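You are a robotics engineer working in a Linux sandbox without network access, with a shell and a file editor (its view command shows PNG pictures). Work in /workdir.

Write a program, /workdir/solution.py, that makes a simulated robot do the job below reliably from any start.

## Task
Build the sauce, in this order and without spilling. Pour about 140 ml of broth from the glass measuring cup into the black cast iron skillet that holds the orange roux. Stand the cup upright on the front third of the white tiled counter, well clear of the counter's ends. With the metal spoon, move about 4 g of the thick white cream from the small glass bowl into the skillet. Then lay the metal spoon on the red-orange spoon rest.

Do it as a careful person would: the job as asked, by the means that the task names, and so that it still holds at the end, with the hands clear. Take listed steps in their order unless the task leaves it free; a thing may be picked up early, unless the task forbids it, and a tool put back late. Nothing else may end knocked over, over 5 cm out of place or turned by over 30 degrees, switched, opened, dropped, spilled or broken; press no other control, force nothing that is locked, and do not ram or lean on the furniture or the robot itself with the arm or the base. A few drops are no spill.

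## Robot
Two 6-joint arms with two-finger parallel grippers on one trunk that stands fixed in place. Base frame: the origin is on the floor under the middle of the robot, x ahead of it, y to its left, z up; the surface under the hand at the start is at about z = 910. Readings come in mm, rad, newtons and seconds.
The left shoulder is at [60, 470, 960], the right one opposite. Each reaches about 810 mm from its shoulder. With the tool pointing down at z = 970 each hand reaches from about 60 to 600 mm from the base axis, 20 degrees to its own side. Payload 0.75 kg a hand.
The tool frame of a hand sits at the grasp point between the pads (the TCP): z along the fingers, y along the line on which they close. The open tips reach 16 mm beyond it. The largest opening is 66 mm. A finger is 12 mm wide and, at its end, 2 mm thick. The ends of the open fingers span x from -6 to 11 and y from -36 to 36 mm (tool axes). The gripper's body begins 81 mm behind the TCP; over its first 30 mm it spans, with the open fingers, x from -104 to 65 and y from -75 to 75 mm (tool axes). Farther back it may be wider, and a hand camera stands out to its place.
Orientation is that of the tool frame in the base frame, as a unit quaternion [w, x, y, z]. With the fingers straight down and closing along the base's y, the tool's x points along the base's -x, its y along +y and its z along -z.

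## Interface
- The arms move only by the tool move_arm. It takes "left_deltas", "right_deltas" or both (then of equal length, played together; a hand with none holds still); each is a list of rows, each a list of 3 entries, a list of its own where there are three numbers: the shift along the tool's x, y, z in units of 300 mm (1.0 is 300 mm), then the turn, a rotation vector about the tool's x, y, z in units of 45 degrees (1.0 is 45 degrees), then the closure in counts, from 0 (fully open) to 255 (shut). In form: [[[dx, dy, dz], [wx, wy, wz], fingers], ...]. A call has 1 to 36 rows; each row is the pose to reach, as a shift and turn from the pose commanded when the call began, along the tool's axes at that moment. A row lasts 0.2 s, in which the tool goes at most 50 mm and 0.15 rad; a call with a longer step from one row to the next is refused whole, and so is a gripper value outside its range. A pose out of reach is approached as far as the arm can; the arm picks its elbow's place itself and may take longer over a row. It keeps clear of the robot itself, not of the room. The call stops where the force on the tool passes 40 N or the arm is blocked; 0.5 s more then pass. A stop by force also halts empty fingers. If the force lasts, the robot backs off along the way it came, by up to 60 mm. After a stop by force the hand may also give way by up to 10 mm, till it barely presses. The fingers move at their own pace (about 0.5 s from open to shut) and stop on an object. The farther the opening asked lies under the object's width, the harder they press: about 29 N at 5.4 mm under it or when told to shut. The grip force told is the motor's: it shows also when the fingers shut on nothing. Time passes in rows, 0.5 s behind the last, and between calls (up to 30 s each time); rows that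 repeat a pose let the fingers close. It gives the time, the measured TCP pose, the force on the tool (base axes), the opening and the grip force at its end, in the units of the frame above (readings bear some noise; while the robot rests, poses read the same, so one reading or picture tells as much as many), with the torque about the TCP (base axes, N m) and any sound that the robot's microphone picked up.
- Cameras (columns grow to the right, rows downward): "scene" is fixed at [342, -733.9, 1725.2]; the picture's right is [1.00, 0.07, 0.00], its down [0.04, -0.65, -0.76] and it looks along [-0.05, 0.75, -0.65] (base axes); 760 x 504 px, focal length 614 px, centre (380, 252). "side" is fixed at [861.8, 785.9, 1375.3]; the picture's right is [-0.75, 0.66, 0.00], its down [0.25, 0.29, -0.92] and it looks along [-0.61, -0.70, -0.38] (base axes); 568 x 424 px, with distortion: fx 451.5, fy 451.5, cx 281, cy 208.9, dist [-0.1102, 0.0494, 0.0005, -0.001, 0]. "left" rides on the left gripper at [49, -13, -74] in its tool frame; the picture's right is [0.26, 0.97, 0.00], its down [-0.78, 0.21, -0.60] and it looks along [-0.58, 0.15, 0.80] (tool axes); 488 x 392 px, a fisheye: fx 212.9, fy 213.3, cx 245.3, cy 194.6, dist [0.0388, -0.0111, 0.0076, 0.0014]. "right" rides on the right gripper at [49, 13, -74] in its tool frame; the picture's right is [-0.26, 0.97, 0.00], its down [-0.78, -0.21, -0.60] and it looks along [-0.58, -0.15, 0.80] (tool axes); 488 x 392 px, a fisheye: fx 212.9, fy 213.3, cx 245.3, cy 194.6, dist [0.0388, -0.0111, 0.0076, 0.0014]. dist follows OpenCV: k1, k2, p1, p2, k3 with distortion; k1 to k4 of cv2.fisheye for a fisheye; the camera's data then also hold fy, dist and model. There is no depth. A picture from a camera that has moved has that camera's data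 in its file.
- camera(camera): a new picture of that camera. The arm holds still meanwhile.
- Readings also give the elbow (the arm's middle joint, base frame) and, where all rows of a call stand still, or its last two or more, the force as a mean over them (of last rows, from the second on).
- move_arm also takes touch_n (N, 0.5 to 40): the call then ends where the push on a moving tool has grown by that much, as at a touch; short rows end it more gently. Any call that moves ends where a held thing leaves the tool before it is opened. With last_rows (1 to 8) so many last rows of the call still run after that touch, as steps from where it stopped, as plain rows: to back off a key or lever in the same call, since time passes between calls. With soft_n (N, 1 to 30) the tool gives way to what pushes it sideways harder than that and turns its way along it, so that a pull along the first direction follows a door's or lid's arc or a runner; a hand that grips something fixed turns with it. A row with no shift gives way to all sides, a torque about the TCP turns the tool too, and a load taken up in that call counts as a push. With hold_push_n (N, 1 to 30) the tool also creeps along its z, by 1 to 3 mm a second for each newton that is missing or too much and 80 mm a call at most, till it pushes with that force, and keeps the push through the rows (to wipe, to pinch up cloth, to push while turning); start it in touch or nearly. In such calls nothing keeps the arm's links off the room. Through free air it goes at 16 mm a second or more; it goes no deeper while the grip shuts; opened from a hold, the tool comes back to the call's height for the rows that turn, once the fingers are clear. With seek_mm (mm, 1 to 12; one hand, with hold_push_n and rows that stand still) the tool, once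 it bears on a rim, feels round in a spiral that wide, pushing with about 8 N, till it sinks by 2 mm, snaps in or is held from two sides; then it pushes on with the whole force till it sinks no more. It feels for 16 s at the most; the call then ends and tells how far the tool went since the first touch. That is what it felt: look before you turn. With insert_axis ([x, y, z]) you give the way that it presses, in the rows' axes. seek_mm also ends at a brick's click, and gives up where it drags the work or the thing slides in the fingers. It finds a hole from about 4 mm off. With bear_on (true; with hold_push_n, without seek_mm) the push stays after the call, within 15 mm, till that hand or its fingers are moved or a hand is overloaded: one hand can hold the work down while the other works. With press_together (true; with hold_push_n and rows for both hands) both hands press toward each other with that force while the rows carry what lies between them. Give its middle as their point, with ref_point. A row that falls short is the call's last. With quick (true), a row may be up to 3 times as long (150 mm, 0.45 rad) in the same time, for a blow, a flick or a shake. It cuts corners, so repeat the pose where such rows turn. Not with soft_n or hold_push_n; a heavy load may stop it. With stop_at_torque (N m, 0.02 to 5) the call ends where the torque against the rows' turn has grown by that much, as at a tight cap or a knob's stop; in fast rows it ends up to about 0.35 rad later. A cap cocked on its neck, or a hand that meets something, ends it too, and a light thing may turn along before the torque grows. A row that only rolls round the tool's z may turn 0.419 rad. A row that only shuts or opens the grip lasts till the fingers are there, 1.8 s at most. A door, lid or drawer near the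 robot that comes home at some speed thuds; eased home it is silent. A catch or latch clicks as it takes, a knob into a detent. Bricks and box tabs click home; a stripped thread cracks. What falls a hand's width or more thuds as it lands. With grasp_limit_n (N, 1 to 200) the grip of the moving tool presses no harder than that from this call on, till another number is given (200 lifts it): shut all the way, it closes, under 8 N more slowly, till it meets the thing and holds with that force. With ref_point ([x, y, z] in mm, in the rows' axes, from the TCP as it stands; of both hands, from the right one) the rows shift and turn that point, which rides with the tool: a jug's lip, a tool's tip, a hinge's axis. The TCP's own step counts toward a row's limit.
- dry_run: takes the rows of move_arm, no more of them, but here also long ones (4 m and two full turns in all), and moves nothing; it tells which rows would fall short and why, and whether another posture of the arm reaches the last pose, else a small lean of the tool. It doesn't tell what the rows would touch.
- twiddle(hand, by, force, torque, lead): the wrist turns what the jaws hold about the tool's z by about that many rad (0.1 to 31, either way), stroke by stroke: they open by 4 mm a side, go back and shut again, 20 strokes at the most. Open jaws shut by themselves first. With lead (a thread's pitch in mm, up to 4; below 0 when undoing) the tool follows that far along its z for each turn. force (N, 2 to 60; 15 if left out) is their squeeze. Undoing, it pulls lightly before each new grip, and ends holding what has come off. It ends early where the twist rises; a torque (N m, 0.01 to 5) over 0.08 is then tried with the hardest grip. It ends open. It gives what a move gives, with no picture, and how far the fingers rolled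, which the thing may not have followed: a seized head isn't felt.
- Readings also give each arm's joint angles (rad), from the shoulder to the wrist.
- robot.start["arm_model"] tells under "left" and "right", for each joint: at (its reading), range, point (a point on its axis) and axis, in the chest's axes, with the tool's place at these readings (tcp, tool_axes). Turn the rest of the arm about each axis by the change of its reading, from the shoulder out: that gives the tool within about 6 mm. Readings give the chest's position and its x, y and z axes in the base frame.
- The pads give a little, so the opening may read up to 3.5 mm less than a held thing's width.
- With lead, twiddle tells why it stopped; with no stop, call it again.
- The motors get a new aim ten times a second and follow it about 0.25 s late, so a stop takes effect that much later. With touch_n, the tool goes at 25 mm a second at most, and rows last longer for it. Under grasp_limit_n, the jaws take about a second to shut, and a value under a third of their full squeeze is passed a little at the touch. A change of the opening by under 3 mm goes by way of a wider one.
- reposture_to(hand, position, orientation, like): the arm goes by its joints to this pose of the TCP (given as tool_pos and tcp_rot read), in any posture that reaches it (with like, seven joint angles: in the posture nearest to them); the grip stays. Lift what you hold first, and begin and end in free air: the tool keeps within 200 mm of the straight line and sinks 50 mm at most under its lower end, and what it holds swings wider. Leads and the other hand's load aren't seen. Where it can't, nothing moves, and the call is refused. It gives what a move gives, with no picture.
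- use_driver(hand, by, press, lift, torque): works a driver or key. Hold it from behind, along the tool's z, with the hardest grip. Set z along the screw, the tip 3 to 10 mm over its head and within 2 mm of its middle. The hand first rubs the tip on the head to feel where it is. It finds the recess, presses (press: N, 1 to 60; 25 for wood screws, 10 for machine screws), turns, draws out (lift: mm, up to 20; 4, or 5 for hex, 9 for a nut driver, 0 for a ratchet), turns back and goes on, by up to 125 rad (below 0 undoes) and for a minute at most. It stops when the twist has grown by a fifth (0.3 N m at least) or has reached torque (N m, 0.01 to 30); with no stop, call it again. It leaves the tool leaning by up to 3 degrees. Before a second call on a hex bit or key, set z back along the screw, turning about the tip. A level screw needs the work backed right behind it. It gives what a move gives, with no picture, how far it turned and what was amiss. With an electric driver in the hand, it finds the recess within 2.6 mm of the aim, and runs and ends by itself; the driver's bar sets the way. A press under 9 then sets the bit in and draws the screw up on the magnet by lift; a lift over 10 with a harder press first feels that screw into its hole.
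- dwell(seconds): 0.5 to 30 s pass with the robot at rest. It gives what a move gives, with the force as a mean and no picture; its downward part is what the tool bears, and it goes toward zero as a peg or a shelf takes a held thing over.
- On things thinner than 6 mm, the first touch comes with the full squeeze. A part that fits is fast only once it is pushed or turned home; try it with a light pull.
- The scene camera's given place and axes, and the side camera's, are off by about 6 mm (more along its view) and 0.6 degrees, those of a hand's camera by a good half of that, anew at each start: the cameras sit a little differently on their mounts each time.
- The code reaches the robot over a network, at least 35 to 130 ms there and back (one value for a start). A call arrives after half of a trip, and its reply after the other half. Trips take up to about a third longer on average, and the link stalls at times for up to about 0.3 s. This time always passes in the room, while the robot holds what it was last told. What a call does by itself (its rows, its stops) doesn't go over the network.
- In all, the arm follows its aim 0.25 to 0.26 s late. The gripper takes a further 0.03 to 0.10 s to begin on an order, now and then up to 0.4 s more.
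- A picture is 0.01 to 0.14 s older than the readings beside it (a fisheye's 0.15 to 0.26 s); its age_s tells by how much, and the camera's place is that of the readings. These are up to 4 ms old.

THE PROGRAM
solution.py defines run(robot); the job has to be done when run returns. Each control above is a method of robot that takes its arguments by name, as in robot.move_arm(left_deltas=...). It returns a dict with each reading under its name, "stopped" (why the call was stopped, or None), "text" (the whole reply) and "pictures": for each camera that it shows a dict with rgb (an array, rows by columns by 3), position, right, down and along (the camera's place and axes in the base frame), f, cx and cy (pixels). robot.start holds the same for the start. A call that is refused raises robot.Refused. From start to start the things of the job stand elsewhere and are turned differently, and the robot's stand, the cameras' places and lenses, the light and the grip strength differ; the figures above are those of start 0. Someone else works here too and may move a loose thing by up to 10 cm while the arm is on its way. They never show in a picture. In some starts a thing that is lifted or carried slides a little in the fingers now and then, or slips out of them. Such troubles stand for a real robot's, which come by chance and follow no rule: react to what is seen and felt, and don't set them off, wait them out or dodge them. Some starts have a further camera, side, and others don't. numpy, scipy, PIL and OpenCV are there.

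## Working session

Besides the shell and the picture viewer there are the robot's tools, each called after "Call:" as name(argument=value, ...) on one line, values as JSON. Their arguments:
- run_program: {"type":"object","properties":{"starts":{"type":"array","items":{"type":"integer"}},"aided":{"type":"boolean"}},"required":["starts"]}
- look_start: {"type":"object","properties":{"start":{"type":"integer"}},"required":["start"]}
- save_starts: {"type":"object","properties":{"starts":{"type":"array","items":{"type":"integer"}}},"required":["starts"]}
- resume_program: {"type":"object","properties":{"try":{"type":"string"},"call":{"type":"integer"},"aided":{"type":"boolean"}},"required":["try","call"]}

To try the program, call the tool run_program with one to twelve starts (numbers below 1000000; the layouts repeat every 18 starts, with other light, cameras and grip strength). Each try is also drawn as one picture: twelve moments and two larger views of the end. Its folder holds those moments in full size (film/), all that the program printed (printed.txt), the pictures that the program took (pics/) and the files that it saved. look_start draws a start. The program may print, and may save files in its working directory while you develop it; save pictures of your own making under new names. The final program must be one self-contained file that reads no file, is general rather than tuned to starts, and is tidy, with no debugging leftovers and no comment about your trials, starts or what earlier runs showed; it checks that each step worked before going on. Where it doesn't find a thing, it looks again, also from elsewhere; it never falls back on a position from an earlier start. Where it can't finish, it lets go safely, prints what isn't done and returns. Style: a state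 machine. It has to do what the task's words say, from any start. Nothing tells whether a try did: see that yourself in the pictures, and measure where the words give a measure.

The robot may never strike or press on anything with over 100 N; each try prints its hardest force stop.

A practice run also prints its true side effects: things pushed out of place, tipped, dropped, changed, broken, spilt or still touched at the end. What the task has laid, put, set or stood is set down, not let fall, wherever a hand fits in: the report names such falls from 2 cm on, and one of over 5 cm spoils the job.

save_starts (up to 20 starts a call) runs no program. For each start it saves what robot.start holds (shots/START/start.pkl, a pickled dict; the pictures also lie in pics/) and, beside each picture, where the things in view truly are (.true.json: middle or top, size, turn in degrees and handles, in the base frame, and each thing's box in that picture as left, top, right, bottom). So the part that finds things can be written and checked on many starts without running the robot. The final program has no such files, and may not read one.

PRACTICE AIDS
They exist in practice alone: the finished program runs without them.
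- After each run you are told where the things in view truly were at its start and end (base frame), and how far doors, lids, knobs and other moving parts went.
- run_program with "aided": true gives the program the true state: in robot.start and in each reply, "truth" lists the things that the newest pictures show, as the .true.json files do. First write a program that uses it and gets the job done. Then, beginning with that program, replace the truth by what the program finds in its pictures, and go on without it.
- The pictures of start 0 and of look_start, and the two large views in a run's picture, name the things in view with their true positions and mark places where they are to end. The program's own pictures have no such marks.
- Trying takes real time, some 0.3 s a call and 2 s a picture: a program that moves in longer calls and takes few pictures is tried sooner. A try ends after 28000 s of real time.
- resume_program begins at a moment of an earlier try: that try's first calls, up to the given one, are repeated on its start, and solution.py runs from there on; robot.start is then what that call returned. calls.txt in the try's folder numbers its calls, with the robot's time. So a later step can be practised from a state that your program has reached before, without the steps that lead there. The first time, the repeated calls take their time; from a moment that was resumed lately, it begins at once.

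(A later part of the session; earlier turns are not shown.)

```bash
cd /workdir; cat src/a_base.py src/c_fit.py src/e_find.py
```

```text
"""Builds the sauce: pours the broth, stands the cup, adds the cream, lays the spoon on its rest.

Lengths are in mm, volumes in ml, masses in g. Named angles (yaw, pitch, roll, tilt) are in
degrees; joint angles and rotation vectors are in radians.
"""
import copy
from collections import Counter
from contextlib import suppress
from typing import Callable, NamedTuple

import cv2
import numpy as np
from scipy.spatial.transform import Rotation

BROTH_ML = 140.0
CREAM_G = 4.0
COUNTER_Z = 910.0
UP = np.array([0.0, 0.0, 1.0])


class Trouble(Exception):
    """A step did not work."""


# ---------------------------------------------------------------- geometry

def turn(vector):
    return Rotation.from_rotvec(np.asarray(vector, float)).as_matrix()


def turn_vector(matrix):
    return Rotation.from_matrix(matrix).as_rotvec()


def attitude(yaw, pitch=0.0, roll=0.0):
    """Axes whose x heads to yaw and dips by pitch, rolled about that x."""
    return Rotation.from_euler("ZYX", [yaw, pitch, roll], degrees=True).as_matrix()


def tool_axes(yaw, pitch, roll=0.0):
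    """Fingers heading to yaw and dipping by pitch; with no roll the camera is underneath."""
    return attitude(yaw, pitch + 90) @ attitude(roll)


def heading(yaw):
    return attitude(yaw)[:, 0]


def bearing(vector):
    return float(np.degrees(np.arctan2(vector[1], vector[0])))


def wrap(angle):
    return (angle + 180.0) % 360.0 - 180.0


def unit(vectors):
    return vectors / (np.linalg.norm(vectors, axis=-1, keepdims=True) + 1e-12)


def apart(a, b):
    """The level distance between two points."""
    return float(np.hypot(a[0] - b[0], a[1] - b[1]))


def grid(*ranges):
    return np.stack(np.meshgrid(*ranges), -1).reshape(-1, len(ranges)).astype(float)


def ease(count):
    t = np.arange(1, count + 1) / count
    return t * t * (3 - 2 * t)


class Pose:
    """A place and a set of axes; a @ b chains them, and pose(points) maps points."""

    def __init__(self, pos, rot=None):
        self.pos = np.array(pos, float)
        self.rot = np.eye(3) if rot is None else rot

    def __call__(self, points):
        return np.asarray(points, float) @ self.rot.T + self.pos

    def __matmul__(self, other):
        return Pose(self(other.pos), self.rot @ other.rot)

    @classmethod
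    def placing(cls, point, place, rot):
        """The pose with these axes that has one of its own points at a given place."""
        return cls(np.asarray(place, float) - rot @ np.asarray(point, float), rot)

    @classmethod
    def about(cls, point, rot, shift=(0, 0, 0)):
        """A turn about a point, and then a shift."""
        return cls.placing(point, np.add(point, shift), rot)

    def inverse(self):
        return Pose(-self.rot.T @ self.pos, self.rot.T)

    def shifted(self, shift):
        return Pose(self.pos + shift, self.rot)

    def angle_to(self, other):
        return float(np.linalg.norm(turn_vector(self.rot.T @ other.rot)))

    @property
    def yaw(self):
        return bearing(self.rot[:, 0])

    @property
    def pitch(self):
        return float(np.degrees(np.arctan2(-self.rot[2, 0], self.rot[2, 2])))


# ---------------------------------------------------------------- pictures

class View:
    """A picture of a hand's fisheye camera, with the joint angles and poses it was taken at."""

    def __init__(self, picture, angles):
        self.rgb = np.asarray(picture["rgb"], np.float32)
        self.angles, self.tool, self.pose = angles, None, None
        self.focal = np.array([picture["f"], picture.get("fy", picture["f"])])
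        self.centre = np.array([picture["cx"], picture["cy"]])
        self.dist = np.r_[1.0, picture["dist"]][::-1]
        lit = (cv2.blur(self.rgb.max(-1), (3, 3)) > 10).astype(np.uint8)
        self.clear = self.lit = cv2.erode(lit, np.ones((7, 7), np.uint8), borderValue=0) > 0

    def pixels_of(self, rays):
        across = np.hypot(rays[..., 0], rays[..., 1]) + 1e-9
        angle = np.arctan2(across, rays[..., 2])
        bent = angle * np.polyval(self.dist, angle ** 2)
        return rays[..., :2] * (bent / across)[..., None] * self.focal + self.centre

    def project(self, points):
        return self.pixels_of(self.pose.inverse()(points))

    def without(self, *bodies):
        """This view with what lies behind some bodies left out; each is the hull of its points."""
        mask = np.zeros(self.lit.shape, np.uint8)
        for points in bodies:
            cv2.fillConvexPoly(mask, cv2.convexHull(np.round(self.project(points)).astype(np.int32)), 1)
        view = copy.copy(self)
        view.clear = self.clear & (cv2.dilate(mask, np.ones((9, 9), np.uint8)) == 0)
        return view


def sample(image, pixels):
    """The image's values at an array (rows, columns, 2) of pixels; zero outside it."""
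    pixels = pixels.astype(np.float32)
    return cv2.remap(np.asarray(image, np.float32), pixels[..., 0], pixels[..., 1], cv2.INTER_LINEAR)


def straight_edges(view):
    """The planes through the camera and each straight edge: normals, lengths, middle rays."""
    grey = np.sqrt(view.rgb[..., 1:].mean(-1) * 255)
    detector = cv2.createLineSegmentDetector(cv2.LSD_REFINE_STD, 0.8, 0.6, 1.2)
    focal, half = 260.0, 300
    u, v = np.meshgrid(np.arange(-half, half + 1.0), np.arange(-half, half + 1.0))
    rays = np.dstack([u, v, np.full(u.shape, focal)])
    found = [np.zeros((0, 2, 3))]
    for aside in ([-0.45, -0.6, 0], [-0.45, 0.6, 0], [0.45, -0.6, 0], [0.45, 0.6, 0]):
        flat = sample(grey, view.pixels_of(rays @ turn(aside).T)).astype(np.uint8)
        lines = detector.detect(flat)[0]
        if lines is not None:
            ends = np.dstack([lines.reshape(-1, 2, 2) - half, np.full((len(lines), 2), focal)])
            found.append(unit(ends @ turn(aside).T))
    ends = np.concatenate(found)
    normals = np.cross(ends[:, 0], ends[:, 1])
    lengths = np.linalg.norm(normals, axis=1)
    if not len(ends):
        return normals, lengths, normals
    keep = (lengths > 0.18) & (sample(view.clear, view.pixels_of(ends)) > 0.5).all(1)
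    return unit(normals[keep]), lengths[keep], unit(ends[keep].mean(1))


# ---------------------------------------------------------------- fitting outlines

def brightness(view):
    return view.rgb.max(-1) / 255


def warmth(view):
    """Near 1 for broth, roux and the spoon rest; near 0 for white, grey and black."""
    red, blue = view.rgb[..., 0], view.rgb[..., 2]
    return (red - blue) / (red + 40)


def glow(view):
    """High for what is both bright and orange."""
    return (view.rgb[..., 0] - view.rgb[..., 2]) / 255


def yellowness(view):
    """Near 1 for broth and roux, near 0 for the spoon rest and for white."""
    green, blue = view.rgb[..., 1], view.rgb[..., 2]
    return np.clip((green - blue) / (green + 40) - 0.2, 0, 1) * 1.6


def redness(view):
    """Near 1 for the spoon rest, near 0 for broth and for white."""
    red, green = view.rgb[..., 0], view.rgb[..., 1]
    return np.clip((red - green) / (red + 40) - 0.15, 0, 1) * 2


def circle(radius, z, count=72, span=(0, 360)):
    """Points of a level circle, anticlockwise from above."""
    angles = np.radians(np.linspace(*span, count))
    return np.column_stack([radius * np.cos(angles), radius * np.sin(angles), np.full(count, float(z))])


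def polyline(corners, spacing):
    corners = np.asarray(corners, float)
    way = np.r_[0, np.cumsum(np.linalg.norm(np.diff(corners, axis=0), axis=1))]
    at = np.linspace(0, way[-1], int(way[-1] / spacing) + 2)
    return np.column_stack([np.interp(at, way, corners[:, k]) for k in range(3)])


def mirrored(profile, spacing):
    """The outline, anticlockwise from above, given by rows of x, half width and height."""
    half = np.array(profile, float)
    return polyline(np.vstack([half * [1, -1, 1], half[::-1]]), spacing)


def edge_field(image, seen, sign, contrast):
    """The slope of an image as a complex number of size up to 1, with its angle doubled if it has no sign."""
    slope = (cv2.Sobel(image, -1, 1, 0) + 1j * cv2.Sobel(image, -1, 0, 1)) * seen / (4 * contrast)
    slope = slope / np.sqrt(np.abs(slope) ** 2 + 1)
    slope = slope * sign if sign else slope ** 2
    return [cv2.GaussianBlur(part, (0, 0), 0.7) for part in (slope.real, slope.imag)]


class Edge:
    """A curve that should lie on an edge of an image.

    curve(values) gives its points, anticlockwise as the camera sees them. Outwards the image
    rises (sign 1), falls (-1) or does either (0). shown(values) tells which points nothing hides.
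    """

    def __init__(self, view, image, curve, sign, contrast, shown=None):
        self.view, self.curve, self.sign, self.contrast, self.shown = view, curve, sign, contrast, shown
        self.image = cv2.GaussianBlur(np.asarray(image, np.float32), (0, 0), 0.7)
        self.clear = view.clear.astype(np.float32)

    def pixels(self, values):
        pixels = self.view.project(self.curve(values))
        return (pixels[1:] + pixels[:-1]) / 2

    def normals(self, values):
        return unit(np.diff(self.view.project(self.curve(values)), axis=0))[:, ::-1] * [-1, 1]

    def unhidden(self, values):
        shown = np.ones(len(self.curve(values)), bool) if self.shown is None else self.shown(values)
        return shown[1:] & shown[:-1]

    def agreement(self, values, changes):
        """How much edge runs along the curve, for each of many small changes of the values."""
        pixels, normals = self.pixels(values), self.normals(values) @ [1, 1j]
        slope = np.array([self.pixels(values + step) - pixels for step in np.eye(len(values)) * 1e-3]) / 1e-3
        trials = pixels + np.tensordot(changes, slope, 1)
        normals = normals ** (1 if self.sign else 2) * self.unhidden(values)
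        real, imaginary = edge_field(self.image, self.clear, self.sign, self.contrast)
        return sample(real, trials) @ normals.real + sample(imaginary, trials) @ normals.imag

    def search(self, values, reach):
        """For each point: its outward normal, the edge's pixel, whether it is in view, and its weight."""
        offsets = np.arange(-reach - 1.5, reach + 1.6, 0.5)
        middles, normals = self.pixels(values), self.normals(values)
        lines = middles[:, None] + normals[:, None] * offsets[:, None]
        clear, profile = sample(self.clear, lines) > 0.5, sample(self.image, lines)
        visible = clear[:, np.abs(offsets) <= 3].all(1) & self.unhidden(values)
        rise = (profile[:, 4:] - profile[:, :-4]) * clear[:, 2:-2]
        rise, offsets = np.abs(rise) if self.sign == 0 else self.sign * rise, offsets[2:-2]
        before, at, after = rise[:, :-2], rise[:, 1:-1], rise[:, 2:]
        merit = (at >= before) * (at > after) * np.sqrt(np.maximum(at, 0)) / (1 + (offsets[1:-1] / reach) ** 2)
        pick = np.arange(len(merit)), merit.argmax(1)
        finer = (after - before)[pick] / (4 * np.maximum((2 * at - before - after)[pick], 1e-6))
        found = middles + normals * (offsets[1:-1][pick[1]] + np.clip(finer, -0.25, 0.25))[:, None]
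        weight = np.clip(at[pick] / self.contrast - 0.5, 0, 1) * (merit[pick] > 0) * visible
        return normals, found, visible, weight


class Fit:
    """Moves a model's values, which are expected within their spread, until its curves lie on their edges.

    support tells for each edge what share of its points in view found it, and seen what share is in view.
    """

    def __init__(self, edges, expected, spread, tries=5, reaches=(4, 3, 2, 2)):
        self.edges, self.expected, self.spread = edges, np.array(expected, float), np.array(spread, float)
        draws = np.random.default_rng(0).normal(size=(6000, len(spread)))
        merits = sum(edge.agreement(self.expected, draws * self.spread) for edge in edges)
        starts = self.expected + self.spread * draws[np.argsort(-merits)[:tries]]
        self.values = max((self.descend(start, reaches) for start in [self.expected, *starts]), key=self.merit)
        tallies = [self.tally(edge, self.values) for edge in edges]
        self.support = [float(hits.sum() / max(visible.sum(), 1)) for hits, visible in tallies]
        self.seen = [float(visible.mean()) for _, visible in tallies]

    @staticmethod
    def tally(edge, values):
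        normals, found, visible, weight = edge.search(values, 2)
        return weight * np.exp(-((edge.pixels(values) - found) * normals).sum(1) ** 4 / 2), visible

    def merit(self, values):
        hits = sum(self.tally(edge, values)[0].sum() for edge in self.edges)
        return hits - 0.5 * (((values - self.expected) / self.spread) ** 2).sum()

    def descend(self, values, reaches):
        for reach in reaches:
            searches = [edge.search(values, reach) for edge in self.edges]
            normals, found, _, weights = (np.concatenate(part) for part in zip(*searches))

            def misses(at):
                return ((np.concatenate([edge.pixels(at) for edge in self.edges]) - found) * normals).sum(1)

            miss = misses(values)
            slope = np.column_stack([misses(values + 0.01 * step) - miss for step in np.diag(self.spread)]) / 0.01
            shift = np.zeros(len(values))
            for width in (1.0, 0.6, 0.4, 0.3):
                weight = weights / (1 + ((miss + slope @ shift) / (width * reach)) ** 2) ** 2 / (0.5 * reach) ** 2
                shift = -np.linalg.solve((slope.T * weight) @ slope + np.eye(len(values)),
                                         slope.T @ (weight * miss) + (values - self.expected) / self.spread)
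            values = values + shift * self.spread
        return values


# ---------------------------------------------------------------- finding things on the counter

SURE = 0.5
CUP_SETBACK = 132.0


class Outline(NamedTuple):
    """A closed curve of a thing, how it shows (see Edge), and by how much its height may be off."""
    points: np.ndarray
    image: Callable
    sign: int
    contrast: float
    slack: float = 0.0


class Sighting(NamedTuple):
    sureness: float
    pose: Pose


def standing(place, yaw=0.0):
    return Pose([place[0], place[1], COUNTER_Z], attitude(yaw))


def top_view(view, image, xs, ys, z):
    """An image as it lies on a level plane, with rows along y, and where the camera sees that plane well."""
    x, y = np.meshgrid(xs, ys)
    points = np.dstack([x, y, np.full(x.shape, z)])
    pixels, rays = view.project(points), unit(view.pose.pos - points)
    return sample(image, pixels), (sample(view.clear, pixels) > 0.99) & (rays[..., 2] > 0.55)


class Shape:
    """A thing that stands on the counter, known by its outlines."""

    CELL = 2.0

    def __init__(self, name, outlines, turns=False):
        self.name, self.outlines, self.turns = name, outlines, turns
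        self.radius = max(np.linalg.norm(outline.points[:, :2], axis=1).max() for outline in outlines)

    def match(self, view, middle, reach, yaws):
        """The pose near a point at which the outlines run along the most edges."""
        rim = int(self.radius / self.CELL) + 2
        cells = np.arange(-int(reach / self.CELL) - rim, int(reach / self.CELL) + rim + 1) * self.CELL
        layers = []
        for outline in self.outlines:
            image = cv2.GaussianBlur(outline.image(view), (0, 0), 0.7)
            flat, seen = top_view(view, image, middle[0] + cells, middle[1] + cells,
                                  middle[2] + outline.points[:, 2].mean())
            seen = cv2.erode(seen.astype(np.float32), np.ones((3, 3)))
            layers.append(edge_field(flat, seen, outline.sign, outline.contrast) + [seen])
        best = -1.0, None
        for yaw in yaws:
            along = shown = 0
            for outline, layer in zip(self.outlines, layers):
                points = outline.points[:, :2] @ [1, 1j] * np.exp(1j * np.radians(yaw)) / self.CELL
                normals = np.exp(1j * np.angle(-1j * np.diff(points)) * (1 if outline.sign else 2))
                spots = np.round((points[1:] + points[:-1]) / 2) + rim * (1 + 1j)
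                kernels = np.zeros((2 * rim + 1, 2 * rim + 1, 3), np.float32)
                np.add.at(kernels, (spots.imag.astype(int), spots.real.astype(int)),
                          np.column_stack([normals.real, normals.imag, np.abs(normals)]) / len(spots))
                sums = [cv2.matchTemplate(layer[k], kernels[..., k], cv2.TM_CCORR) for k in range(3)]
                along, shown = along + sums[0] + sums[1], shown + sums[2]
            scores = along / (0.6 * shown + 0.4 * len(layers))
            row, column = np.unravel_index(scores.argmax(), scores.shape)
            if scores[row, column] > best[0]:
                best = scores[row, column], Pose(middle + [cells[rim + column], cells[rim + row], 0], attitude(yaw))
        return best[1]

    def fit(self, view, guess, enough=0.6):
        """How sure it is that the thing stands near a guess, if that much of it is in view, and its pose."""
        def pose_of(values):
            return Pose(guess.pos + values[:3], attitude(guess.yaw + values[3]))

        def edge(outline):
            def curve(values):
                return pose_of(values)(outline.points + values[4] * outline.slack * UP)

            return Edge(view, outline.image(view), curve, outline.sign, outline.contrast)

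        fit = Fit([edge(each) for each in self.outlines], np.zeros(5), [2.5, 2.5, 2, 1.5 if self.turns else 0.01, 1])
        sureness = np.prod(fit.support) ** (1 / len(fit.support)) * min(1, np.mean(fit.seen) / enough)
        return Sighting(float(sureness), pose_of(fit.values))

    def sight(self, view, guess=None, enough=0.6):
        """The thing as one view shows it: near the guess if it is still there, else anywhere."""
        near = Sighting(0.0, None) if guess is None else self.fit(view, guess, enough)
        if near.sureness > 0.7:
            return near
        yaws = range(0, 360, 4) if self.turns else [0]
        found = self.fit(view, self.match(view, standing(view.pose.pos).pos, 260, yaws))
        return found if found.sureness >= 1.2 * near.sureness else near


def bare_counter(views, xs, ys):
    """Where any of the views shows plain white counter, with rows along y."""
    bare = np.zeros((len(ys), len(xs)), bool)
    for view in views:
        light, seen = top_view(view, cv2.medianBlur(brightness(view), 5), xs, ys, COUNTER_Z)
        if seen.any():
            warm = top_view(view, cv2.medianBlur(warmth(view), 5), xs, ys, COUNTER_Z)[0]
            bare |= seen & (light > 0.6 * np.percentile(light[seen], 85)) & (warm < 0.3)
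    return bare


def place_for_cup(views, cup, pan):
    """The free spot nearest to the cup that is in the counter's front third and far from its ends."""
    cell = 4.0
    xs, ys = np.arange(100, 600, cell), cup.pos[1] + np.arange(-400, 400, cell)
    x, y = np.meshgrid(xs, ys)
    bare = bare_counter(views, xs, ys) | (np.hypot(x - cup.pos[0], y - cup.pos[1]) < 85)
    share = bare.mean(0)
    edge = int(np.argmax(share[4:] - share[:-4])) + 2
    middle = min(edge + int(CUP_SETBACK / cell), len(xs) - 1)
    room = cv2.distanceTransform(bare.astype(np.uint8), cv2.DIST_L2, 5)[:, middle] * cell
    run = np.r_[ys[bare[:, edge + 5:middle].mean(1) > 0.7], pan.pos[1]]
    fits = (room > 70) & (ys > run.min() + 170) & (ys < run.max() - 170)
    if not fits.any():
        raise Trouble("no free spot is seen on the front of the counter")
    return np.array([xs[middle], min(ys[fits], key=lambda at: abs(at - cup.pos[1])), COUNTER_Z])
```

```bash
cd /workdir; cat src/b_arm.py src/d_cup.py src/f_spoon.py
```

```text
# ---------------------------------------------------------------- arms

JOINTS = [0, 1, 3, 4, 5, 6]
OPEN, AJAR, SHUT = 0, 130, 255
FINGERTIP = np.array([5.3, 0.0, 16.0])
FINGER_END = np.array([[15.6, 44.2, -10], [10.4, 32.9, 16], [0.3, 32.8, 16], [-8.4, 35.0, -10]])
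FINGER = np.vstack([[[-25, 95, -70], [10, 95, -55], [24, 72, -30], [25, 60, -22], [17.5, 48, -19]], FINGER_END,
                    [[-28, 39, -68], [-25, 95, -70]]])
BODY_ROW = 330


def fit_mount(views, mount):
    """The camera's pose on the hand, from the ends of the open fingers against the brightest background."""
    view = copy.copy(views[0])
    view.pose, view.clear = mount, view.lit
    image = np.max([brightness(each) for each in views], 0)

    def moved(values):
        return mount @ Pose(values[:3], turn(values[3:]))

    def finger(side):
        outline = polyline(FINGER_END * [1, side, 1], 2.5)[::side]
        return Edge(view, image, lambda values: (mount @ moved(values).inverse())(outline), 1, 0.1)

    fit = Fit([finger(1), finger(-1)], np.zeros(6), [3, 3, 6, 0.005, 0.005, 0.005])
    if min(fit.support) < 0.5:
        raise Trouble("the fingers do not show against the counter")
    return moved(fit.values)


def fit_offsets(chain, mount, views):
    """Six joint offsets and a turn of the camera that make the room's straight edges square."""
    spread = np.radians([0.8, 0.4, 0.4, 3.0, 3.0, 3.0, 0.2, 0.2, 0.2])
    edges = [straight_edges(view) for view in views]
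    lengths = np.concatenate([length for _, length, _ in edges])
    if len(lengths) < 30:
        raise Trouble("too few straight edges are in view")

    def state(offsets):
        parts = []
        for view, (normals, _, middles) in zip(views, edges):
            tool, slope = chain.motion(view.angles + offsets[:6])
            rot = tool.rot @ turn(offsets[6:]) @ mount.rot
            planes = normals @ rot.T
            parts.append((planes, np.cross(planes[:, None], np.eye(3)) @ np.hstack([slope[3:], tool.rot]),
                          middles @ rot.T))
        planes, slopes, middles = (np.concatenate(part) for part in zip(*parts))
        return planes, slopes, np.hypot(0.0012 / lengths[:, None] * np.sqrt(1 - middles ** 2), 0.002)

    offsets, rows = np.zeros(9), np.arange(len(lengths))
    planes, slopes, sigma = state(offsets)
    trials = np.radians(grid(*[np.arange(-10.5, 11, 1.5)] * 3))
    miss = (planes + np.einsum("nkj,tj->tnk", slopes[..., 3:6], trials)) / np.hypot(sigma, 0.016)
    offsets[3:6] = trials[(np.exp(-0.5 * miss ** 2).max(-1) @ lengths ** 1.5).argmax()]
    for step in range(25):
        planes, slopes, sigma = state(offsets)
        width = np.hypot(sigma, 0.016 * 0.8 ** step)
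        axis = np.abs(planes / width).argmin(1)
        miss, width, slope = planes[rows, axis], width[rows, axis], slopes[rows, axis]
        weight = np.exp(-0.125 * (miss / width) ** 2) / width ** 2
        offsets -= np.linalg.solve((slope.T * weight) @ slope + np.diag(spread ** -2),
                                   slope.T @ (weight * miss) + offsets / spread ** 2)
    return offsets


class Chain:
    """The kinematics of one arm."""

    def __init__(self, start, side):
        model = start["arm_model"][side]
        chest = Pose(start["chest position"], np.array(start["chest axes"]).T)
        self.zero = np.array(model["at"])[JOINTS]
        self.low, self.high = np.array(model["range"])[JOINTS].T
        self.points = chest(np.array(model["point"])[JOINTS])
        self.axes = unit(np.array(model["axis"])[JOINTS] @ chest.rot.T)
        self.tool = chest @ Pose(model["tcp"], turn(turn_vector(np.array(model["tool_axes"]).T)))
        self.shoulder = self.points[0]

    def motion(self, angles):
        """The tool's pose and its Jacobian."""
        link, axes, points = Pose([0, 0, 0]), [], []
        turns = turn(self.axes * (angles - self.zero)[:, None])
        for axis, point, rot in zip(self.axes, self.points, turns):
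            axes.append(link.rot @ axis)
            points.append(link(point))
            link = link @ Pose.about(point, rot)
        tool = link @ self.tool
        return tool, np.hstack([np.cross(axes, tool.pos - points), axes]).T

    def forward(self, angles):
        return self.motion(angles)[0]

    def inverse(self, goal, seed, margin=0.0):
        """The joint angles nearest to the goal, and whether they reach it."""
        angles, scale = np.array(seed, float), np.array([300, 300, 300, 1, 1, 1.0])
        for _ in range(40):
            tool, slope = self.motion(angles)
            miss = np.r_[goal.pos - tool.pos, turn_vector(goal.rot @ tool.rot.T)] / scale
            if np.abs(miss).max() < 2e-4:
                break
            slope = slope / scale[:, None]
            step = slope.T @ np.linalg.solve(slope @ slope.T + 1e-4 * np.eye(6), miss)
            step *= min(1, 0.4 / (np.abs(step).max() + 1e-12))
            angles = np.clip(angles + step, self.low + margin, self.high - margin)
        return angles, np.abs(miss).max() < 1e-3


class Arm:
    """Moves one hand in true coordinates, making up for joint offsets, sag and friction."""

    FRICTION_BAND = np.array([0.005, 0.011, 0.008, 0.005, 0.005, 0.006])

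    def __init__(self, robot, side):
        self.robot, self.side = robot, side
        self.chain = Chain(robot.start, side)
        self.reply, self.grip = robot.start, OPEN
        self.offsets, self.calibrated = np.zeros(6), False
        self.lag = np.column_stack([np.zeros(6), self.FRICTION_BAND])
        self.lag_cov = np.array([np.diag([0.006 ** 2, 0.002 ** 2])] * 6)
        self.sense = np.zeros(6)
        self.commanded, self.aim = self.reading(), self.reading()
        picture = robot.start["pictures"][side]
        axes = turn(turn_vector(np.column_stack([picture["right"], picture["down"], picture["along"]])))
        self.mount = Pose([48.7, 13.0 if side == "right" else -13.0, -74.0], self.pose().rot.T @ axes)

    def reading(self):
        w, x, y, z = self.reply[f"{self.side}_tcp_rot"]
        told = Pose(self.reply[f"{self.side}_tool_pos"], Rotation.from_quat([x, y, z, w]).as_matrix())
        return self.chain.inverse(told, np.array(self.reply[f"{self.side}_joint angles"])[JOINTS], -0.3)[0]

    def pose(self):
        return self.chain.forward(self.reading() + self.offsets)

    def goal(self):
        return self.chain.forward(self.aim)

    def width(self):
        return self.reply[f"{self.side}_width"]

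    def look(self):
        picture = self.robot.camera(camera=self.side)["pictures"][self.side]
        view = View(picture, self.reading())
        self.place(view)
        return view

    def place(self, view):
        """Gives a view its pose, and hides the fingers in it."""
        view.tool = self.chain.forward(view.angles + self.offsets)
        view.pose = view.tool @ self.mount
        view.clear = view.lit & ~self.finger_mask(view)

    def finger_mask(self, view):
        mask = np.zeros(view.lit.shape, np.uint8)
        for side in (1, -1):
            outline = (FINGER - [0, (66 - self.width()) / 2, 0]) * [1, side, 1]
            pixels = view.project(view.tool(polyline(outline, 4)))
            cv2.fillPoly(mask, [np.round(pixels).astype(np.int32)], 1)
        mask[BODY_ROW:] = 1
        return cv2.dilate(mask, np.ones((7, 7), np.uint8)) > 0

    def calibrate(self, views):
        """Finds the camera's place from the open fingers, and the joint offsets from the room's edges."""
        self.mount = fit_mount(views, self.mount)
        for view in views:
            self.place(view)
        found = fit_offsets(self.chain, self.mount, views)
        self.aim = self.aim + found[:6]
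        self.chain.low, self.chain.high = self.chain.low + found[:6], self.chain.high + found[:6]
        self.offsets, self.calibrated = found[:6], True
        self.mount = Pose.placing(self.mount.inverse()(FINGERTIP), FINGERTIP, turn(found[6:]) @ self.mount.rot)
        for view in views:
            self.place(view)

    def solve(self, goal, margin=0.03):
        """Joint angles for a pose, elbow up; None where there are none."""
        swing = np.sign(self.chain.axes[0, 2]) * np.radians(bearing(goal.pos - self.chain.shoulder))
        for roll in (self.aim[5], -2, 0, 2):
            angles, reached = self.chain.inverse(goal, [swing, 0, 1.5, 0, 1.3, roll], margin)
            if reached and abs(angles[3]) < 2.2:
                return angles
        return None

    def send(self, commands, **options):
        """Plays joint commands as rows; tells whether all of them ran."""
        limit = np.array([47, 0.14]) * (3 if options.get("quick") else 1)
        rows, last = [], self.commanded
        for angles in commands:
            a, b = self.chain.forward(last), self.chain.forward(angles)
            excess = (np.array([np.linalg.norm(b.pos - a.pos), a.angle_to(b)]) / limit).max()
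            parts = 1 if excess < 1 else int(np.ceil(1.3 * excess))
            rows += [last + (angles - last) * (k + 1) / parts for k in range(parts)]
            last = angles
        for first in range(0, len(rows), 36):
            back = self.chain.forward(self.commanded).inverse()
            steps = [back @ self.chain.forward(angles) for angles in rows[first:first + 36]]
            deltas = [[(step.pos / 300).tolist(), (turn_vector(step.rot) * 4 / np.pi).tolist(), self.grip]
                      for step in steps]
            self.reply = self.robot.move_arm(**{f"{self.side}_deltas": deltas}, **options)
            self.commanded = rows[first:first + 36][-1]
            if self.reply["stopped"] or "out of reach" in self.reply["text"]:
                self.commanded = self.reading()
                self.aim = self.commanded + self.offsets
                self.lag_cov[:, 0, 0] += 0.01 ** 2
                return False
        return True

    def follow(self, aims, hold=1, learn=True, **options):
        """Follows true joint angles, and learns from the lag that is left at the end."""
        before = last = self.reading() + self.offsets
        commands = []
        for aim in aims:
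            moved = np.abs(aim - last) > 0.0015
            self.sense = np.where(moved, np.sign(aim - last), self.sense)
            last = np.where(moved, aim, last)
            commands.append(aim - self.offsets - self.lag[:, 0] + 0.85 * self.sense * self.lag[:, 1])
        self.aim = aims[-1]
        if not self.send(commands + commands[-1:] * hold, **options):
            raise Trouble(f"the {self.side} arm was stopped ({self.reply['stopped'] or 'out of reach'})")
        if learn:
            lag = self.reading() - self.commanded
            self.lag_cov[:, 0, 0] += (0.002 + 0.01 * min(0.5, np.abs(self.aim - before)[1:].max())) ** 2
            for joint, cov in enumerate(self.lag_cov):
                row = np.array([1, -self.sense[joint]])
                gain = cov @ row / (row @ cov @ row + 0.002 ** 2)
                self.lag[joint] += gain * (lag[joint] - row @ self.lag[joint])
                cov -= np.outer(gain, row @ cov)

    def trace(self, poses, **options):
        """Goes through tool poses, one to a row."""
        aims = [self.aim]
        for pose in poses:
            angles, reached = self.chain.inverse(pose, aims[-1])
            if not reached:
                raise Trouble(f"the {self.side} arm cannot reach {np.round(pose.pos)}")
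            aims.append(angles)
        self.follow(aims[1:], **options)

    def go(self, goal, about=(0, 0, 0), step=35.0, swivel=0.11, **options):
        """Moves so that one point of the tool's frame runs along a straight line."""
        start = self.goal()
        a, b, twist = start(about), goal(about), turn_vector(start.rot.T @ goal.rot)
        way = np.linalg.norm(b - a) + np.linalg.norm(about) * np.linalg.norm(twist)
        count = int(np.ceil(1.5 * max(1, way / step, np.linalg.norm(twist) / swivel)))
        self.trace([Pose.placing(about, a + (b - a) * t, start.rot @ turn(twist * t)) for t in ease(count)],
                   **options)

    def swing(self, goal, pace=1.0):
        """Moves through free air by the joints."""
        end = self.solve(goal)
        if end is None:
            raise Trouble(f"the {self.side} arm cannot reach {np.round(goal.pos)}")
        poses = [self.chain.forward(self.aim + (end - self.aim) * t) for t in np.linspace(0, 1, 21)]
        rows = 20 * max(max(np.linalg.norm(a.pos - b.pos) / 100, a.angle_to(b) / 0.35)
                        for a, b in zip(poses, poses[1:]))
        self.follow([self.aim + (end - self.aim) * t for t in ease(int(1.5 * rows / pace) + 2)], quick=True)

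    def settle(self, within=1.5):
        for _ in range(3):
            now, goal = self.pose(), self.goal()
            if np.linalg.norm(now.pos - goal.pos) < within and now.angle_to(goal) < 0.012:
                break
            self.follow([self.aim])

    def set_grip(self, grip, rows=3):
        self.grip = grip
        self.send([self.commanded] * rows)




# ---------------------------------------------------------------- the skillet, the cup and its broth
# The cup's frame stands on the middle of its foot, with x toward the spout. The fingers pinch the
# handle's bar, and the cup's wall leans on their tips.

CUP_RIM = (47.8, 96.8)
CUP_BEAD = (46.5, 92.5, 2.3)
CUP_LIP = np.array([56.0, 0.0, 96.0])
CUP_BRIM = (46.0, 96.5)
CUP_BAR = np.array([-65.0, 0.0, 68.0])
CUP_TAPER = 0.108
CUP_BODY = np.vstack([circle(52, 97, 24), circle(40, 0, 24), CUP_LIP])
CUP_SPOUT = [(41.4, 23.9, 96.8), (46.5, 17, 96.8), (53, 9.3, 96.5), (57, 4, 96), (58, 0, 96)]
CUP_HANDLE = [(-52, 6, 82), (-69, 6, 76), (-72, 3, 72), (-72, 0, 72)]
CUP_GRASP = Pose.placing(FINGERTIP, [-46.2, 0, 40], tool_axes(0, 56, 180))
CUP_FROM_ABOVE = Shape("measuring cup", [
    Outline(circle(*CUP_RIM, 60, (30, 330)), brightness, 1, 0.08),
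    Outline(mirrored(CUP_SPOUT, 3), brightness, 1, 0.08),
    Outline(mirrored(CUP_HANDLE, 3)[::-1], brightness, 1, 0.05)], turns=True)


class HeldCup(NamedTuple):
    merit: float
    support: float
    hold: Pose
    level: float


def pan_shape(broth):
    """The skillet with so much broth on its roux."""
    return Shape("skillet", [Outline(circle(105.3 + broth / 70, 13.8 + broth / 45), glow, -1, 0.08, 1.0),
                             Outline(circle(127, 51), brightness, 1, 0.08)])


def cup_radius(level):
    return 33.5 + CUP_TAPER * level


def cup_volume(level):
    return np.pi * (cup_radius(level) ** 3 - cup_radius(8) ** 3) / (3000 * CUP_TAPER)


def cup_level(volume):
    return ((volume * 3000 * CUP_TAPER / np.pi + cup_radius(8) ** 3) ** (1 / 3) - cup_radius(0)) / CUP_TAPER


def level_kept(tilt):
    """The level at which the broth stops running when the cup is tipped toward its spout."""
    return CUP_BRIM[1] - CUP_BRIM[0] * np.tan(np.radians(tilt))


def tilt_keeping(level):
    return float(np.degrees(np.arctan2(CUP_BRIM[1] - level, CUP_BRIM[0])))


def cup_shape(level):
    return Shape("measuring cup", [Outline(circle(cup_radius(level), level), yellowness, -1, 0.15, 4.0),
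                                   Outline(circle(*CUP_RIM), brightness, 1, 0.08)])


def broth_edge(view, state):
    """The edge of the broth, as far as it is seen through the cup's mouth.

    state(values) gives the cup's pose, the level, and the two slopes of the sloshing surface.
    """
    def ring(values):
        cup, level, slosh = state(values)
        spokes, up = circle(1, 0, 90), np.r_[slosh, 1] @ cup.rot
        drop = spokes @ up / up[2]
        radius = cup_radius(level) / (1 + CUP_TAPER * drop)
        return cup(spokes * radius[:, None] + np.outer(level - radius * drop, UP))

    def shown(values):
        back = state(values)[0].inverse()
        points, eye = back(ring(values)), back(view.pose.pos)
        mouth = points + (eye - points) * ((CUP_RIM[1] - points[:, 2]) / (eye[2] - points[:, 2]))[:, None]
        return np.linalg.norm(mouth[:, :2], axis=1) < 43

    return Edge(view, warmth(view), ring, -1, 0.1, shown)


def bead_edge(view, state):
    """The inner outline of the rim's near side, which is dark against the broth."""
    middle = circle(*CUP_BEAD[:2], 50, (115, 245))
    along = np.cross(UP, middle)

    def outline(values):
        cup = state(values)[0]
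        return cup(middle + CUP_BEAD[2] * unit(np.cross(cup.inverse()(view.pose.pos) - middle, along)))

    return Edge(view, brightness(view), outline, -1, 0.1)


def measure_standing_cup(view, guess, level):
    """The cup's pose and the broth's level, from a view straight above it."""
    def state(values):
        return guess.shifted(values[:3]), values[3], [0, 0]

    rim = Edge(view, brightness(view), lambda values: state(values)[0](circle(*CUP_RIM)), 1, 0.08)
    fit = Fit([rim, broth_edge(view, state)], [0, 0, 0, level], [3, 3, 2, 8])
    if min(fit.support) < SURE or min(fit.seen) < 0.6:
        raise Trouble("the cup does not stand under the camera")
    middle = state(fit.values)[0].pos
    sighting = CUP_FROM_ABOVE.fit(view, CUP_FROM_ABOVE.match(view, middle, 2, range(0, 360, 2)))
    if sighting.sureness < SURE:
        raise Trouble("the cup's spout and handle are not seen")
    return Pose(middle, sighting.pose.rot), float(fit.values[3])


def measure_held_cup(view, hold, level, level_spread, pivot, spread):
    """The cup's pose in the hand and the broth's level, if the cup may have slid so far and turned about a pivot."""
    def held(values):
        return hold @ Pose.about(pivot, attitude(*values[3:6]), values[:3])

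    def state(values):
        return view.tool @ held(values), values[6], values[7:]

    fit = Fit([broth_edge(view, state), bead_edge(view, state)], [0, 0, 0, 0, 0, 0, level, 0, 0],
              [*spread, level_spread, 0.015, 0.015])
    return HeldCup(fit.merit(fit.values), float(np.sqrt(np.prod(fit.support))), held(fit.values), float(fit.values[6]))


def track_held_cup(view, hold, level, level_spread):
    """The held cup as a view shows it; a far slide is believed only if it fits clearly better than a small one."""
    near = measure_held_cup(view, hold, level, level_spread, CUP_BAR, [0.5, 0.3, 0.6, 1.2, 0.7, 0.3])
    far = measure_held_cup(view, hold, level, level_spread, [-50, 0, 50], [1.5, 0.5, 4, 2, 7, 0.5])
    return far if far.merit > near.merit + 6 and far.support > SURE else near


# ---------------------------------------------------------------- the spoon, its rest and the cream
# The spoon's frame lies on the counter under its middle, with x toward the tip; the rest's x points to its head.

SPOON_HANDLE = [(30, 2.9, 16), (16, 2.6, 17.5), (0, 2.8, 15.5), (-40, 4.4, 10), (-70, 5.3, 5.5), (-88, 5.2, 3),
                (-93, 4, 2), (-94.5, 0, 2)]
SPOON_HEAD = [(x, half, 14.5) for x, half in [
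    (33.5, 0), (35.4, 6.9), (40.2, 12.9), (46, 16.4), (53, 18.9), (60, 19.8), (68, 19.2), (76, 17.1), (84, 13.5),
    (90, 9.3), (93.5, 4.7), (94.5, 0)]]
REST_RIM = [(x, half, 12) for x, half in [
    (-115, 0), (-113, 9), (-107, 17), (-98, 21.5), (-90, 22), (-40, 23), (-15, 24), (0, 27), (15, 33), (30, 40.5),
    (45, 46), (65, 49), (82, 46.5), (97, 38), (108, 25), (114, 10), (115, 0)]]
SPOON_TIP = np.array([94.5, 0.0, 14.5])
SPOON_DISH = np.array([62.0, 0.0, 4.0])
SPOON_PINCH = np.array([6.0, 0.0, 16.0])
SPOON_GRASP = Pose.placing(FINGERTIP, [6, 0, 4.5], tool_axes(180, 115))
CREAM_Z = 29.7
DIP_DEPTH = 10.7
GRAMS_PER_MM = 2.0

SPOON = Shape("spoon", [Outline(mirrored(SPOON_HANDLE, 5), brightness, 0, 0.06),
                        Outline(mirrored(SPOON_HEAD, 3), brightness, 0, 0.06)], turns=True)
REST = Shape("spoon rest", [Outline(mirrored(REST_RIM, 6), redness, -1, 0.15)], turns=True)
BOWL = Shape("bowl of cream", [Outline(circle(46.8, CREAM_Z), brightness, -1, 0.02),
                               Outline(circle(56.8, 43.2), brightness, 1, 0.03)])


def measure_held_spoon(view, hold, spread):
    """The spoon's pose in the hand, and how well the view bears it out."""
    def held(values):
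        return hold @ Pose.about(SPOON_PINCH, attitude(*values[3:]), values[:3])

    curves = [mirrored(SPOON_HEAD, 2), polyline(SPOON_HANDLE[:2], 2), polyline(SPOON_HANDLE[:2], 2) * [1, -1, 1]]
    edges = [Edge(view, brightness(view), lambda values, curve=curve: (view.tool @ held(values))(curve), 0, 0.05)
             for curve in curves]
    fit = Fit(edges, np.zeros(6), spread)
    return held(fit.values), fit.support[0] * min(1, fit.seen[0] / 0.5)


def spoon_is_loose(hold):
    """Whether the spoon has slid so far toward the fingers' ends, or turned so far, that it needs a new grip."""
    return hold.inverse()(FINGERTIP)[2] > SPOON_PINCH[2] - 6 or abs((SPOON_GRASP @ hold).pitch) > 11


def cream_on_spoon(view, hold):
    """The mass of the drop of cream in the spoon's head, from the size of its outline."""
    spoon = view.tool @ hold

    def outline(values):
        x, y, width, stretch = values
        return spoon(circle(width, 0, 48) * [stretch, 1, 1] + [x, y, 11])

    edge = Edge(view, brightness(view), outline, -1, 0.06)
    fits = [Fit([edge], [66, 0, width, 1.15], [4, 1.5, 1.5, 0.12], tries=2) for width in (7, 9.5, 12, 14.5)]
    fit = max(fits, key=lambda each: each.support[0])
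    if fit.support[0] < 0.6:
        return 0.0
    return 3.1 * (fit.values[2] / 11.0) ** 4.5
```

```bash
cd /workdir; cat src/z_rec.py src/z_res.py dev/v.py dev/t34.py dev/snap.py; ls runs/036_start26 runs/036_start26/film
```

```text
# ================================================================ development wrapper
import pickle as _pickle, time as _time, traceback as _tb, inspect as _inspect
np.set_printoptions(suppress=True, linewidth=220, precision=2)
LOG = []
JOBS = []
_NAMES = ('measuring cup', 'spoon', 'prep bowl', 'spoon rest', 'cast iron skillet', 'front counter')
TRUTH = {}
_OUT = []
_print = print
def dbg(*a):
    if not _OUT: _OUT.append(open('debug.txt', 'w'))
    _print(*[round(float(x), 2) if isinstance(x, (float, np.floating)) else x for x in a], file=_OUT[0], flush=True)
def print(*a):
    _print(*a); dbg('>>>', *a)
def _tag():
    f = _inspect.currentframe(); out = []
    while f:
        if isinstance(f.f_locals.get('self'), Job) and f.f_code.co_name not in ('run', '<lambda>'): out.append(f.f_code.co_name)
        f = f.f_back
    return '.'.join(out[::-1])
def _state():
    j = JOBS[0]; o = {}
    for k, v in j.__dict__.items():
        if isinstance(v, Pose): o[k] = (v.pos.copy(), v.rot.copy())
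        elif isinstance(v, (float, np.floating, np.ndarray)): o[k] = v
    return o


class Recorder:
    def __init__(s, robot):
        s._r = robot; s.start = robot.start; s.Refused = robot.Refused; s.n = 0; s.note(robot.start)

    def note(s, r):
        for t in r.get('truth') or []:
            if t['name'] in _NAMES: TRUTH[t['name']] = t

    def __getattr__(s, name):
        def call(**kw):
            t = _time.time(); r = getattr(s._r, name)(**kw); s.n += 1; s.note(r)
            LOG.append(dict(kind=name, n=s.n, kw=kw, wall=_time.time() - t, tag=_tag(), r=dict(r)))
            if name != 'camera':
                extra = [l for l in r['text'].split('\n') if not l.startswith(('time', 'left_', 'right_', 'chest', 'left joints', 'right joints'))]
                if extra: dbg('   #', s.n, extra)
            return r
        return call


_look, _follow, _grip, _init = Arm.look, Arm.follow, Arm.set_grip, Job.__init__
def _short(n):
    t = TRUTH.get(n)
    return t and (t['centre'], t['yaw'], t['tilt'], t['foot_top_z'][0])
def look(s, *a, **k):
    v = _look(s, *a, **k)
    LOG[-1].update(side=s.side, pos=v.pose.pos, rot=v.pose.rot, reading=s.reading(), offsets=s.offsets.copy(), mount=(s.mount.pos.copy(), s.mount.rot.copy()), truth=dict(TRUTH), width=s.width(), job=_state())
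    dbg(f"   [pic {sum(e['kind']=='camera' for e in LOG)-1} call {LOG[-1]['n']} {s.side} {LOG[-1]['tag']}]", _short('spoon' if s.side == 'left' else 'measuring cup'))
    return v
def show(s):
    p, g = s.pose(), s.goal(); r = s.reply; e = LOG[-1]
    e.update(side=s.side, pos=p.pos, rot=p.rot, truth=dict(TRUTH))
    dbg(f"   #{e['n']} t={r['time']} w{e['wall']:.0f} {s.side[0]} {e['tag']} aim {np.round(g.pos,1)} err {np.round(p.pos-g.pos,1)} rot {np.round(np.degrees(turn_vector(p.rot@g.rot.T)),1)} F {r[s.side+'_force']} w {s.width()} q {np.round(s.aim,2)}", _short('spoon' if s.side == 'left' else 'measuring cup'))
def follow(s, *a, **k):
    _follow(s, *a, **k); show(s)
def set_grip(s, *a, **k):
    _grip(s, *a, **k); show(s)
def init(s, robot):
    _init(s, robot); JOBS[:] = [s]
Arm.look, Arm.follow, Arm.set_grip, Job.__init__ = look, follow, set_grip, init
_run = run
def run(robot):
    t = _time.time()
    try:
        _run(Recorder(robot))
    except Exception:
        print(_tb.format_exc()[-900:])
    finally:
        _pickle.dump(LOG, open('log.pkl', 'wb')); _pickle.dump(dict(globals().get('START') or robot.start), open('start.pkl', 'wb'))
        _pickle.dump({a.side: (a.offsets, a.mount.pos, a.mount.rot) for a in (JOBS[0].left, JOBS[0].right)}, open('cal.pkl', 'wb'))
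        print('wall', round(_time.time() - t), 'began', _time.strftime('%H:%M:%S', _time.gmtime(t)))


def resumed(robot):
    import glob
    S = [_pickle.load(open(f, 'rb')) for f in glob.glob('/workdir/dev/snaps/*.pkl')]
    s = min(S, key=lambda s: abs(s['time'] - robot.start['time']))
    print('snapshot', s['time'], robot.start.get('time'))
    dec = lambda v: Pose(v[1], v[2]) if isinstance(v, tuple) and len(v) == 3 and isinstance(v[0], str) and v[0] == 'POSE' else v
    now, robot.start = robot.start, s['start']
    job = Job(robot)
    job.__dict__.update({k: dec(v) for k, v in s['job'].items()})
    for a in (job.left, job.right):
        o = dict(s['arms'][a.side]); a.chain.low, a.chain.high = o.pop('limits')
        a.__dict__.update({k: dec(v) for k, v in o.items()})
    TRUTH.update({k: v for k, v in s['truth'].items() if k in _NAMES})
    global START
    START = s['start']
    return job
def _run(robot):
    experiment(resumed(robot))
import sys,glob,re,pickle,numpy as np,cv2,types
from PIL import Image
np.set_printoptions(suppress=True,linewidth=220,precision=2)
def core(parts='a_base c_fit e_find b_arm d_cup f_spoon g_job'):
    m=types.ModuleType('core'); exec(compile(''.join(open(f'/workdir/src/{p}.py').read() for p in parts.split()),'core','exec'),m.__dict__); return m
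def runs(spec):
    out=[]
    for s in spec.split(','):
        n,_,st=s.partition(':'); out+=sorted(glob.glob(f'/workdir/runs/{int(n):03d}_start{st or "*"}'),key=lambda d:int(d.split('start')[-1]))
    return out
def load(d): return pickle.load(open(d+'/log.pkl','rb'))
def pics(d,rx='.'):
    P=[e for e in load(d) if e['kind']=='camera']
    for i,e in enumerate(P): e['i']=i; e['pic']=e['r']['pictures'][e['kw']['camera']]; e['run']=d.split('/')[-1]
    return [e for e in P if re.search(rx,e['kw']['camera'][0]+':'+e['tag'])]
def label(im,t,c=(0,255,0)):
    im=np.ascontiguousarray(np.clip(im,0,255).astype(np.uint8))
    if im.ndim==2: im=np.dstack([im]*3)
    cv2.putText(im,t,(3,13),0,.45,c); return im
def tile(ims,cols,out='/workdir/dev/m1.png'):
    h=max(i.shape[0] for i in ims); w=max(i.shape[1] for i in ims)
    W=np.zeros((h*((len(ims)+cols-1)//cols),w*cols,3),np.uint8)
    for k,i in enumerate(ims): W[(k//cols)*h:(k//cols)*h+i.shape[0],(k%cols)*w:(k%cols)*w+i.shape[1]]=i
    Image.fromarray(W).save(out)
if __name__=='__main__':
    ims=[]; sc=float(sys.argv[4])
    for d in runs(sys.argv[1]):
        for e in pics(d,sys.argv[2]):
            im=e['pic']['rgb']
            if len(sys.argv)>5: x0,y0,x1,y1=map(int,sys.argv[5:9]); im=im[y0:y1,x0:x1]
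            ims.append(label(cv2.resize(im,None,fx=sc,fy=sc,interpolation=cv2.INTER_CUBIC if sc>1 else cv2.INTER_AREA),f"{e['run'].split('start')[-1]}/{e['i']} {e['tag']}"))
    tile(ims,int(sys.argv[3]))
def draw(edges,values,scale=2,box=None,t=''):
    v=edges[0].view; im=cv2.resize(np.clip(v.rgb,0,255).astype(np.uint8),None,fx=scale,fy=scale,interpolation=cv2.INTER_CUBIC)
    for e in edges:
        n,f,vis,w=e.search(values,2); p=e.pixels(values); near=np.abs(((p-f)*n).sum(1))<1.2
        for a,vi,ww,ne in zip(p,vis,w,near):
            if np.abs(a).max()<2000: cv2.circle(im,tuple(np.round(((a+.5)*scale-.5)*16).astype(int)),16,(0,200,0) if vi and ww>.5 and ne else (0,0,255) if vi else (255,0,255),-1,cv2.LINE_AA,4)
    if box is not None:
        x0,y0,x1,y1=[int(b*scale) for b in box]; im=im[max(y0,0):y1,max(x0,0):x1]
    return label(im,t,(0,160,0))
class _R: pass
def views(C,d,rx='.'):
    """calibrated views of a logged run"""
    import os
    L=load(d); P=pics(d); s=int(d.split('start')[-1])
    r=_R(); r.start=pickle.load(open(d+'/start.pkl','rb')) if os.path.exists(d+'/start.pkl') else pickle.load(open(f'/workdir/shots/{s}/start.pkl','rb'))
    arms={h:C.Arm(r,h) for h in('left','right')}; out=[]
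    def mk(e):
        a=arms[e['side']]; a.reply={e['side']+'_width':e['width']}; v=C.View(e['pic'],e['reading']); a.place(v); v.e=e; v.name=f"{s}/{e['i']} {e['tag']}"; v.arm=a; v.truth=e['truth']; return v
    f=d+'/cal.pkl'
    if os.path.exists(f):
        for h,(o,p,R) in pickle.load(open(f,'rb')).items(): arms[h].offsets=o; arms[h].mount=C.Pose(p,R)
    else:
        for h,a in arms.items():
            S=[mk(e) for e in P if e['side']==h and (e['tag'].lower()=='survey' or ('023_' in d and e['i'] in(10,11,18,19,23,26,28)))]
            if S:
                fm=C.fit_mount; C.fit_mount=lambda V,m:fm([v for v in V if v.e['tag'].lower()=='survey'],m); pl=a.place
                def place(v): a.reply={h+'_width':v.e['width']}; pl(v)
                a.place=place; a.calibrate(S); C.fit_mount=fm; a.place=pl
        pickle.dump({h:(a.offsets,a.mount.pos,a.mount.rot) for h,a in arms.items()},open(f,'wb'))
    return [mk(e) for e in P if re.search(rx,e['side'][0]+':'+e['tag'])]
from v import *
C=core(); ims=[]
for d in runs(sys.argv[1]):
    for v in views(C,d,'l:scoop')[:int(sys.argv[2])]:
        j=v.e['job']; hold,_=C.measure_held_spoon(v,C.Pose(*j['spoon_hold']),C.SPOON_SLIDE[1]); a=v.without(*[(v.tool@hold)(o.points) for o in C.SPOON.outlines]); g=C.Pose(*j['bowl'])
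        def pose_of(x): return g.shifted(x[:3])
        E=[C.Edge(a,o.image(a),lambda x,p=o.points:pose_of(x)(p),o.sign,o.contrast) for o in C.BOWL.outlines]; f=C.Fit(E,np.zeros(3),[2.5,2.5,2])
        t=f"{v.name[:6]} sup {np.round(f.support,2)} seen {np.round(f.seen,2)}"; print(t,v.e['tag'],f.values); ims.append(draw(E,f.values,.8,t=t))
tile(ims,4)
"""snap.py RUN START CALL : job state after that call, for resume_program"""
import sys,os,pickle,types,numpy as np
run,st,call=int(sys.argv[1]),int(sys.argv[2]),int(sys.argv[3])
d=f'/workdir/runs/{run:03d}_start{st}'
src=open(d+'/solution.py').read().split('# ================================================================ development wrapper')[0]
m=types.ModuleType('old'); m.dbg=lambda *a:None; exec(compile(src,'old','exec'),m.__dict__)
L=pickle.load(open(d+'/log.pkl','rb'))
class Stop(BaseException): pass
class Rep:
    class Refused(Exception): pass
    def __init__(s): s.start=pickle.load(open(d+'/start.pkl','rb')); s.n=0
    def __getattr__(s,name):
        def f(**kw):
            if s.n==call: raise Stop
            e=L[s.n]; assert e['kind']==name,(s.n,name,e['kind']); s.n+=1; return e['r']
        return f
r=Rep(); j=m.Job(r)
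try: j.run()
except Stop: pass
def enc(v):
    return ('POSE',v.pos,v.rot) if isinstance(v,m.Pose) else v
out=dict(start=r.start,job={k:enc(v) for k,v in j.__dict__.items() if k not in('robot','left','right')},arms={})
for a in (j.left,j.right):
    o={k:enc(v) for k,v in a.__dict__.items() if k not in('robot','chain')}; o['aim']=a.reading()+a.offsets; o['limits']=(a.chain.low,a.chain.high); out['arms'][a.side]=o
T={}
for e in L[:call]:
    for t in e['r'].get('truth') or []: T[t['name']]=t
out['truth']=T; out['time']=[e['r']['time'] for e in L[:call] if 'time' in e['r']][-1]; out['text']=L[call-1]['r']['text']
os.makedirs('/workdir/dev/snaps',exist_ok=True)
pickle.dump(out,open(f"/workdir/dev/snaps/{run}_{st}_{call}.pkl",'wb')); print('saved',out['time'],L[call-1]['tag'],L[call-1]['kind'])
runs/036_start26:
cal.pkl
calls.txt
debug.txt
film
film.png
log.pkl
pics
printed.txt
solution.py
start.pkl

runs/036_start26/film:
00_0s.png
01_32s.png
02_52s.png
03_79s.png
04_106s.png
05_133s.png
06_158s.png
07_208s.png
08_265s.png
09_329s.png
10_389s.png
11_477s.png
```

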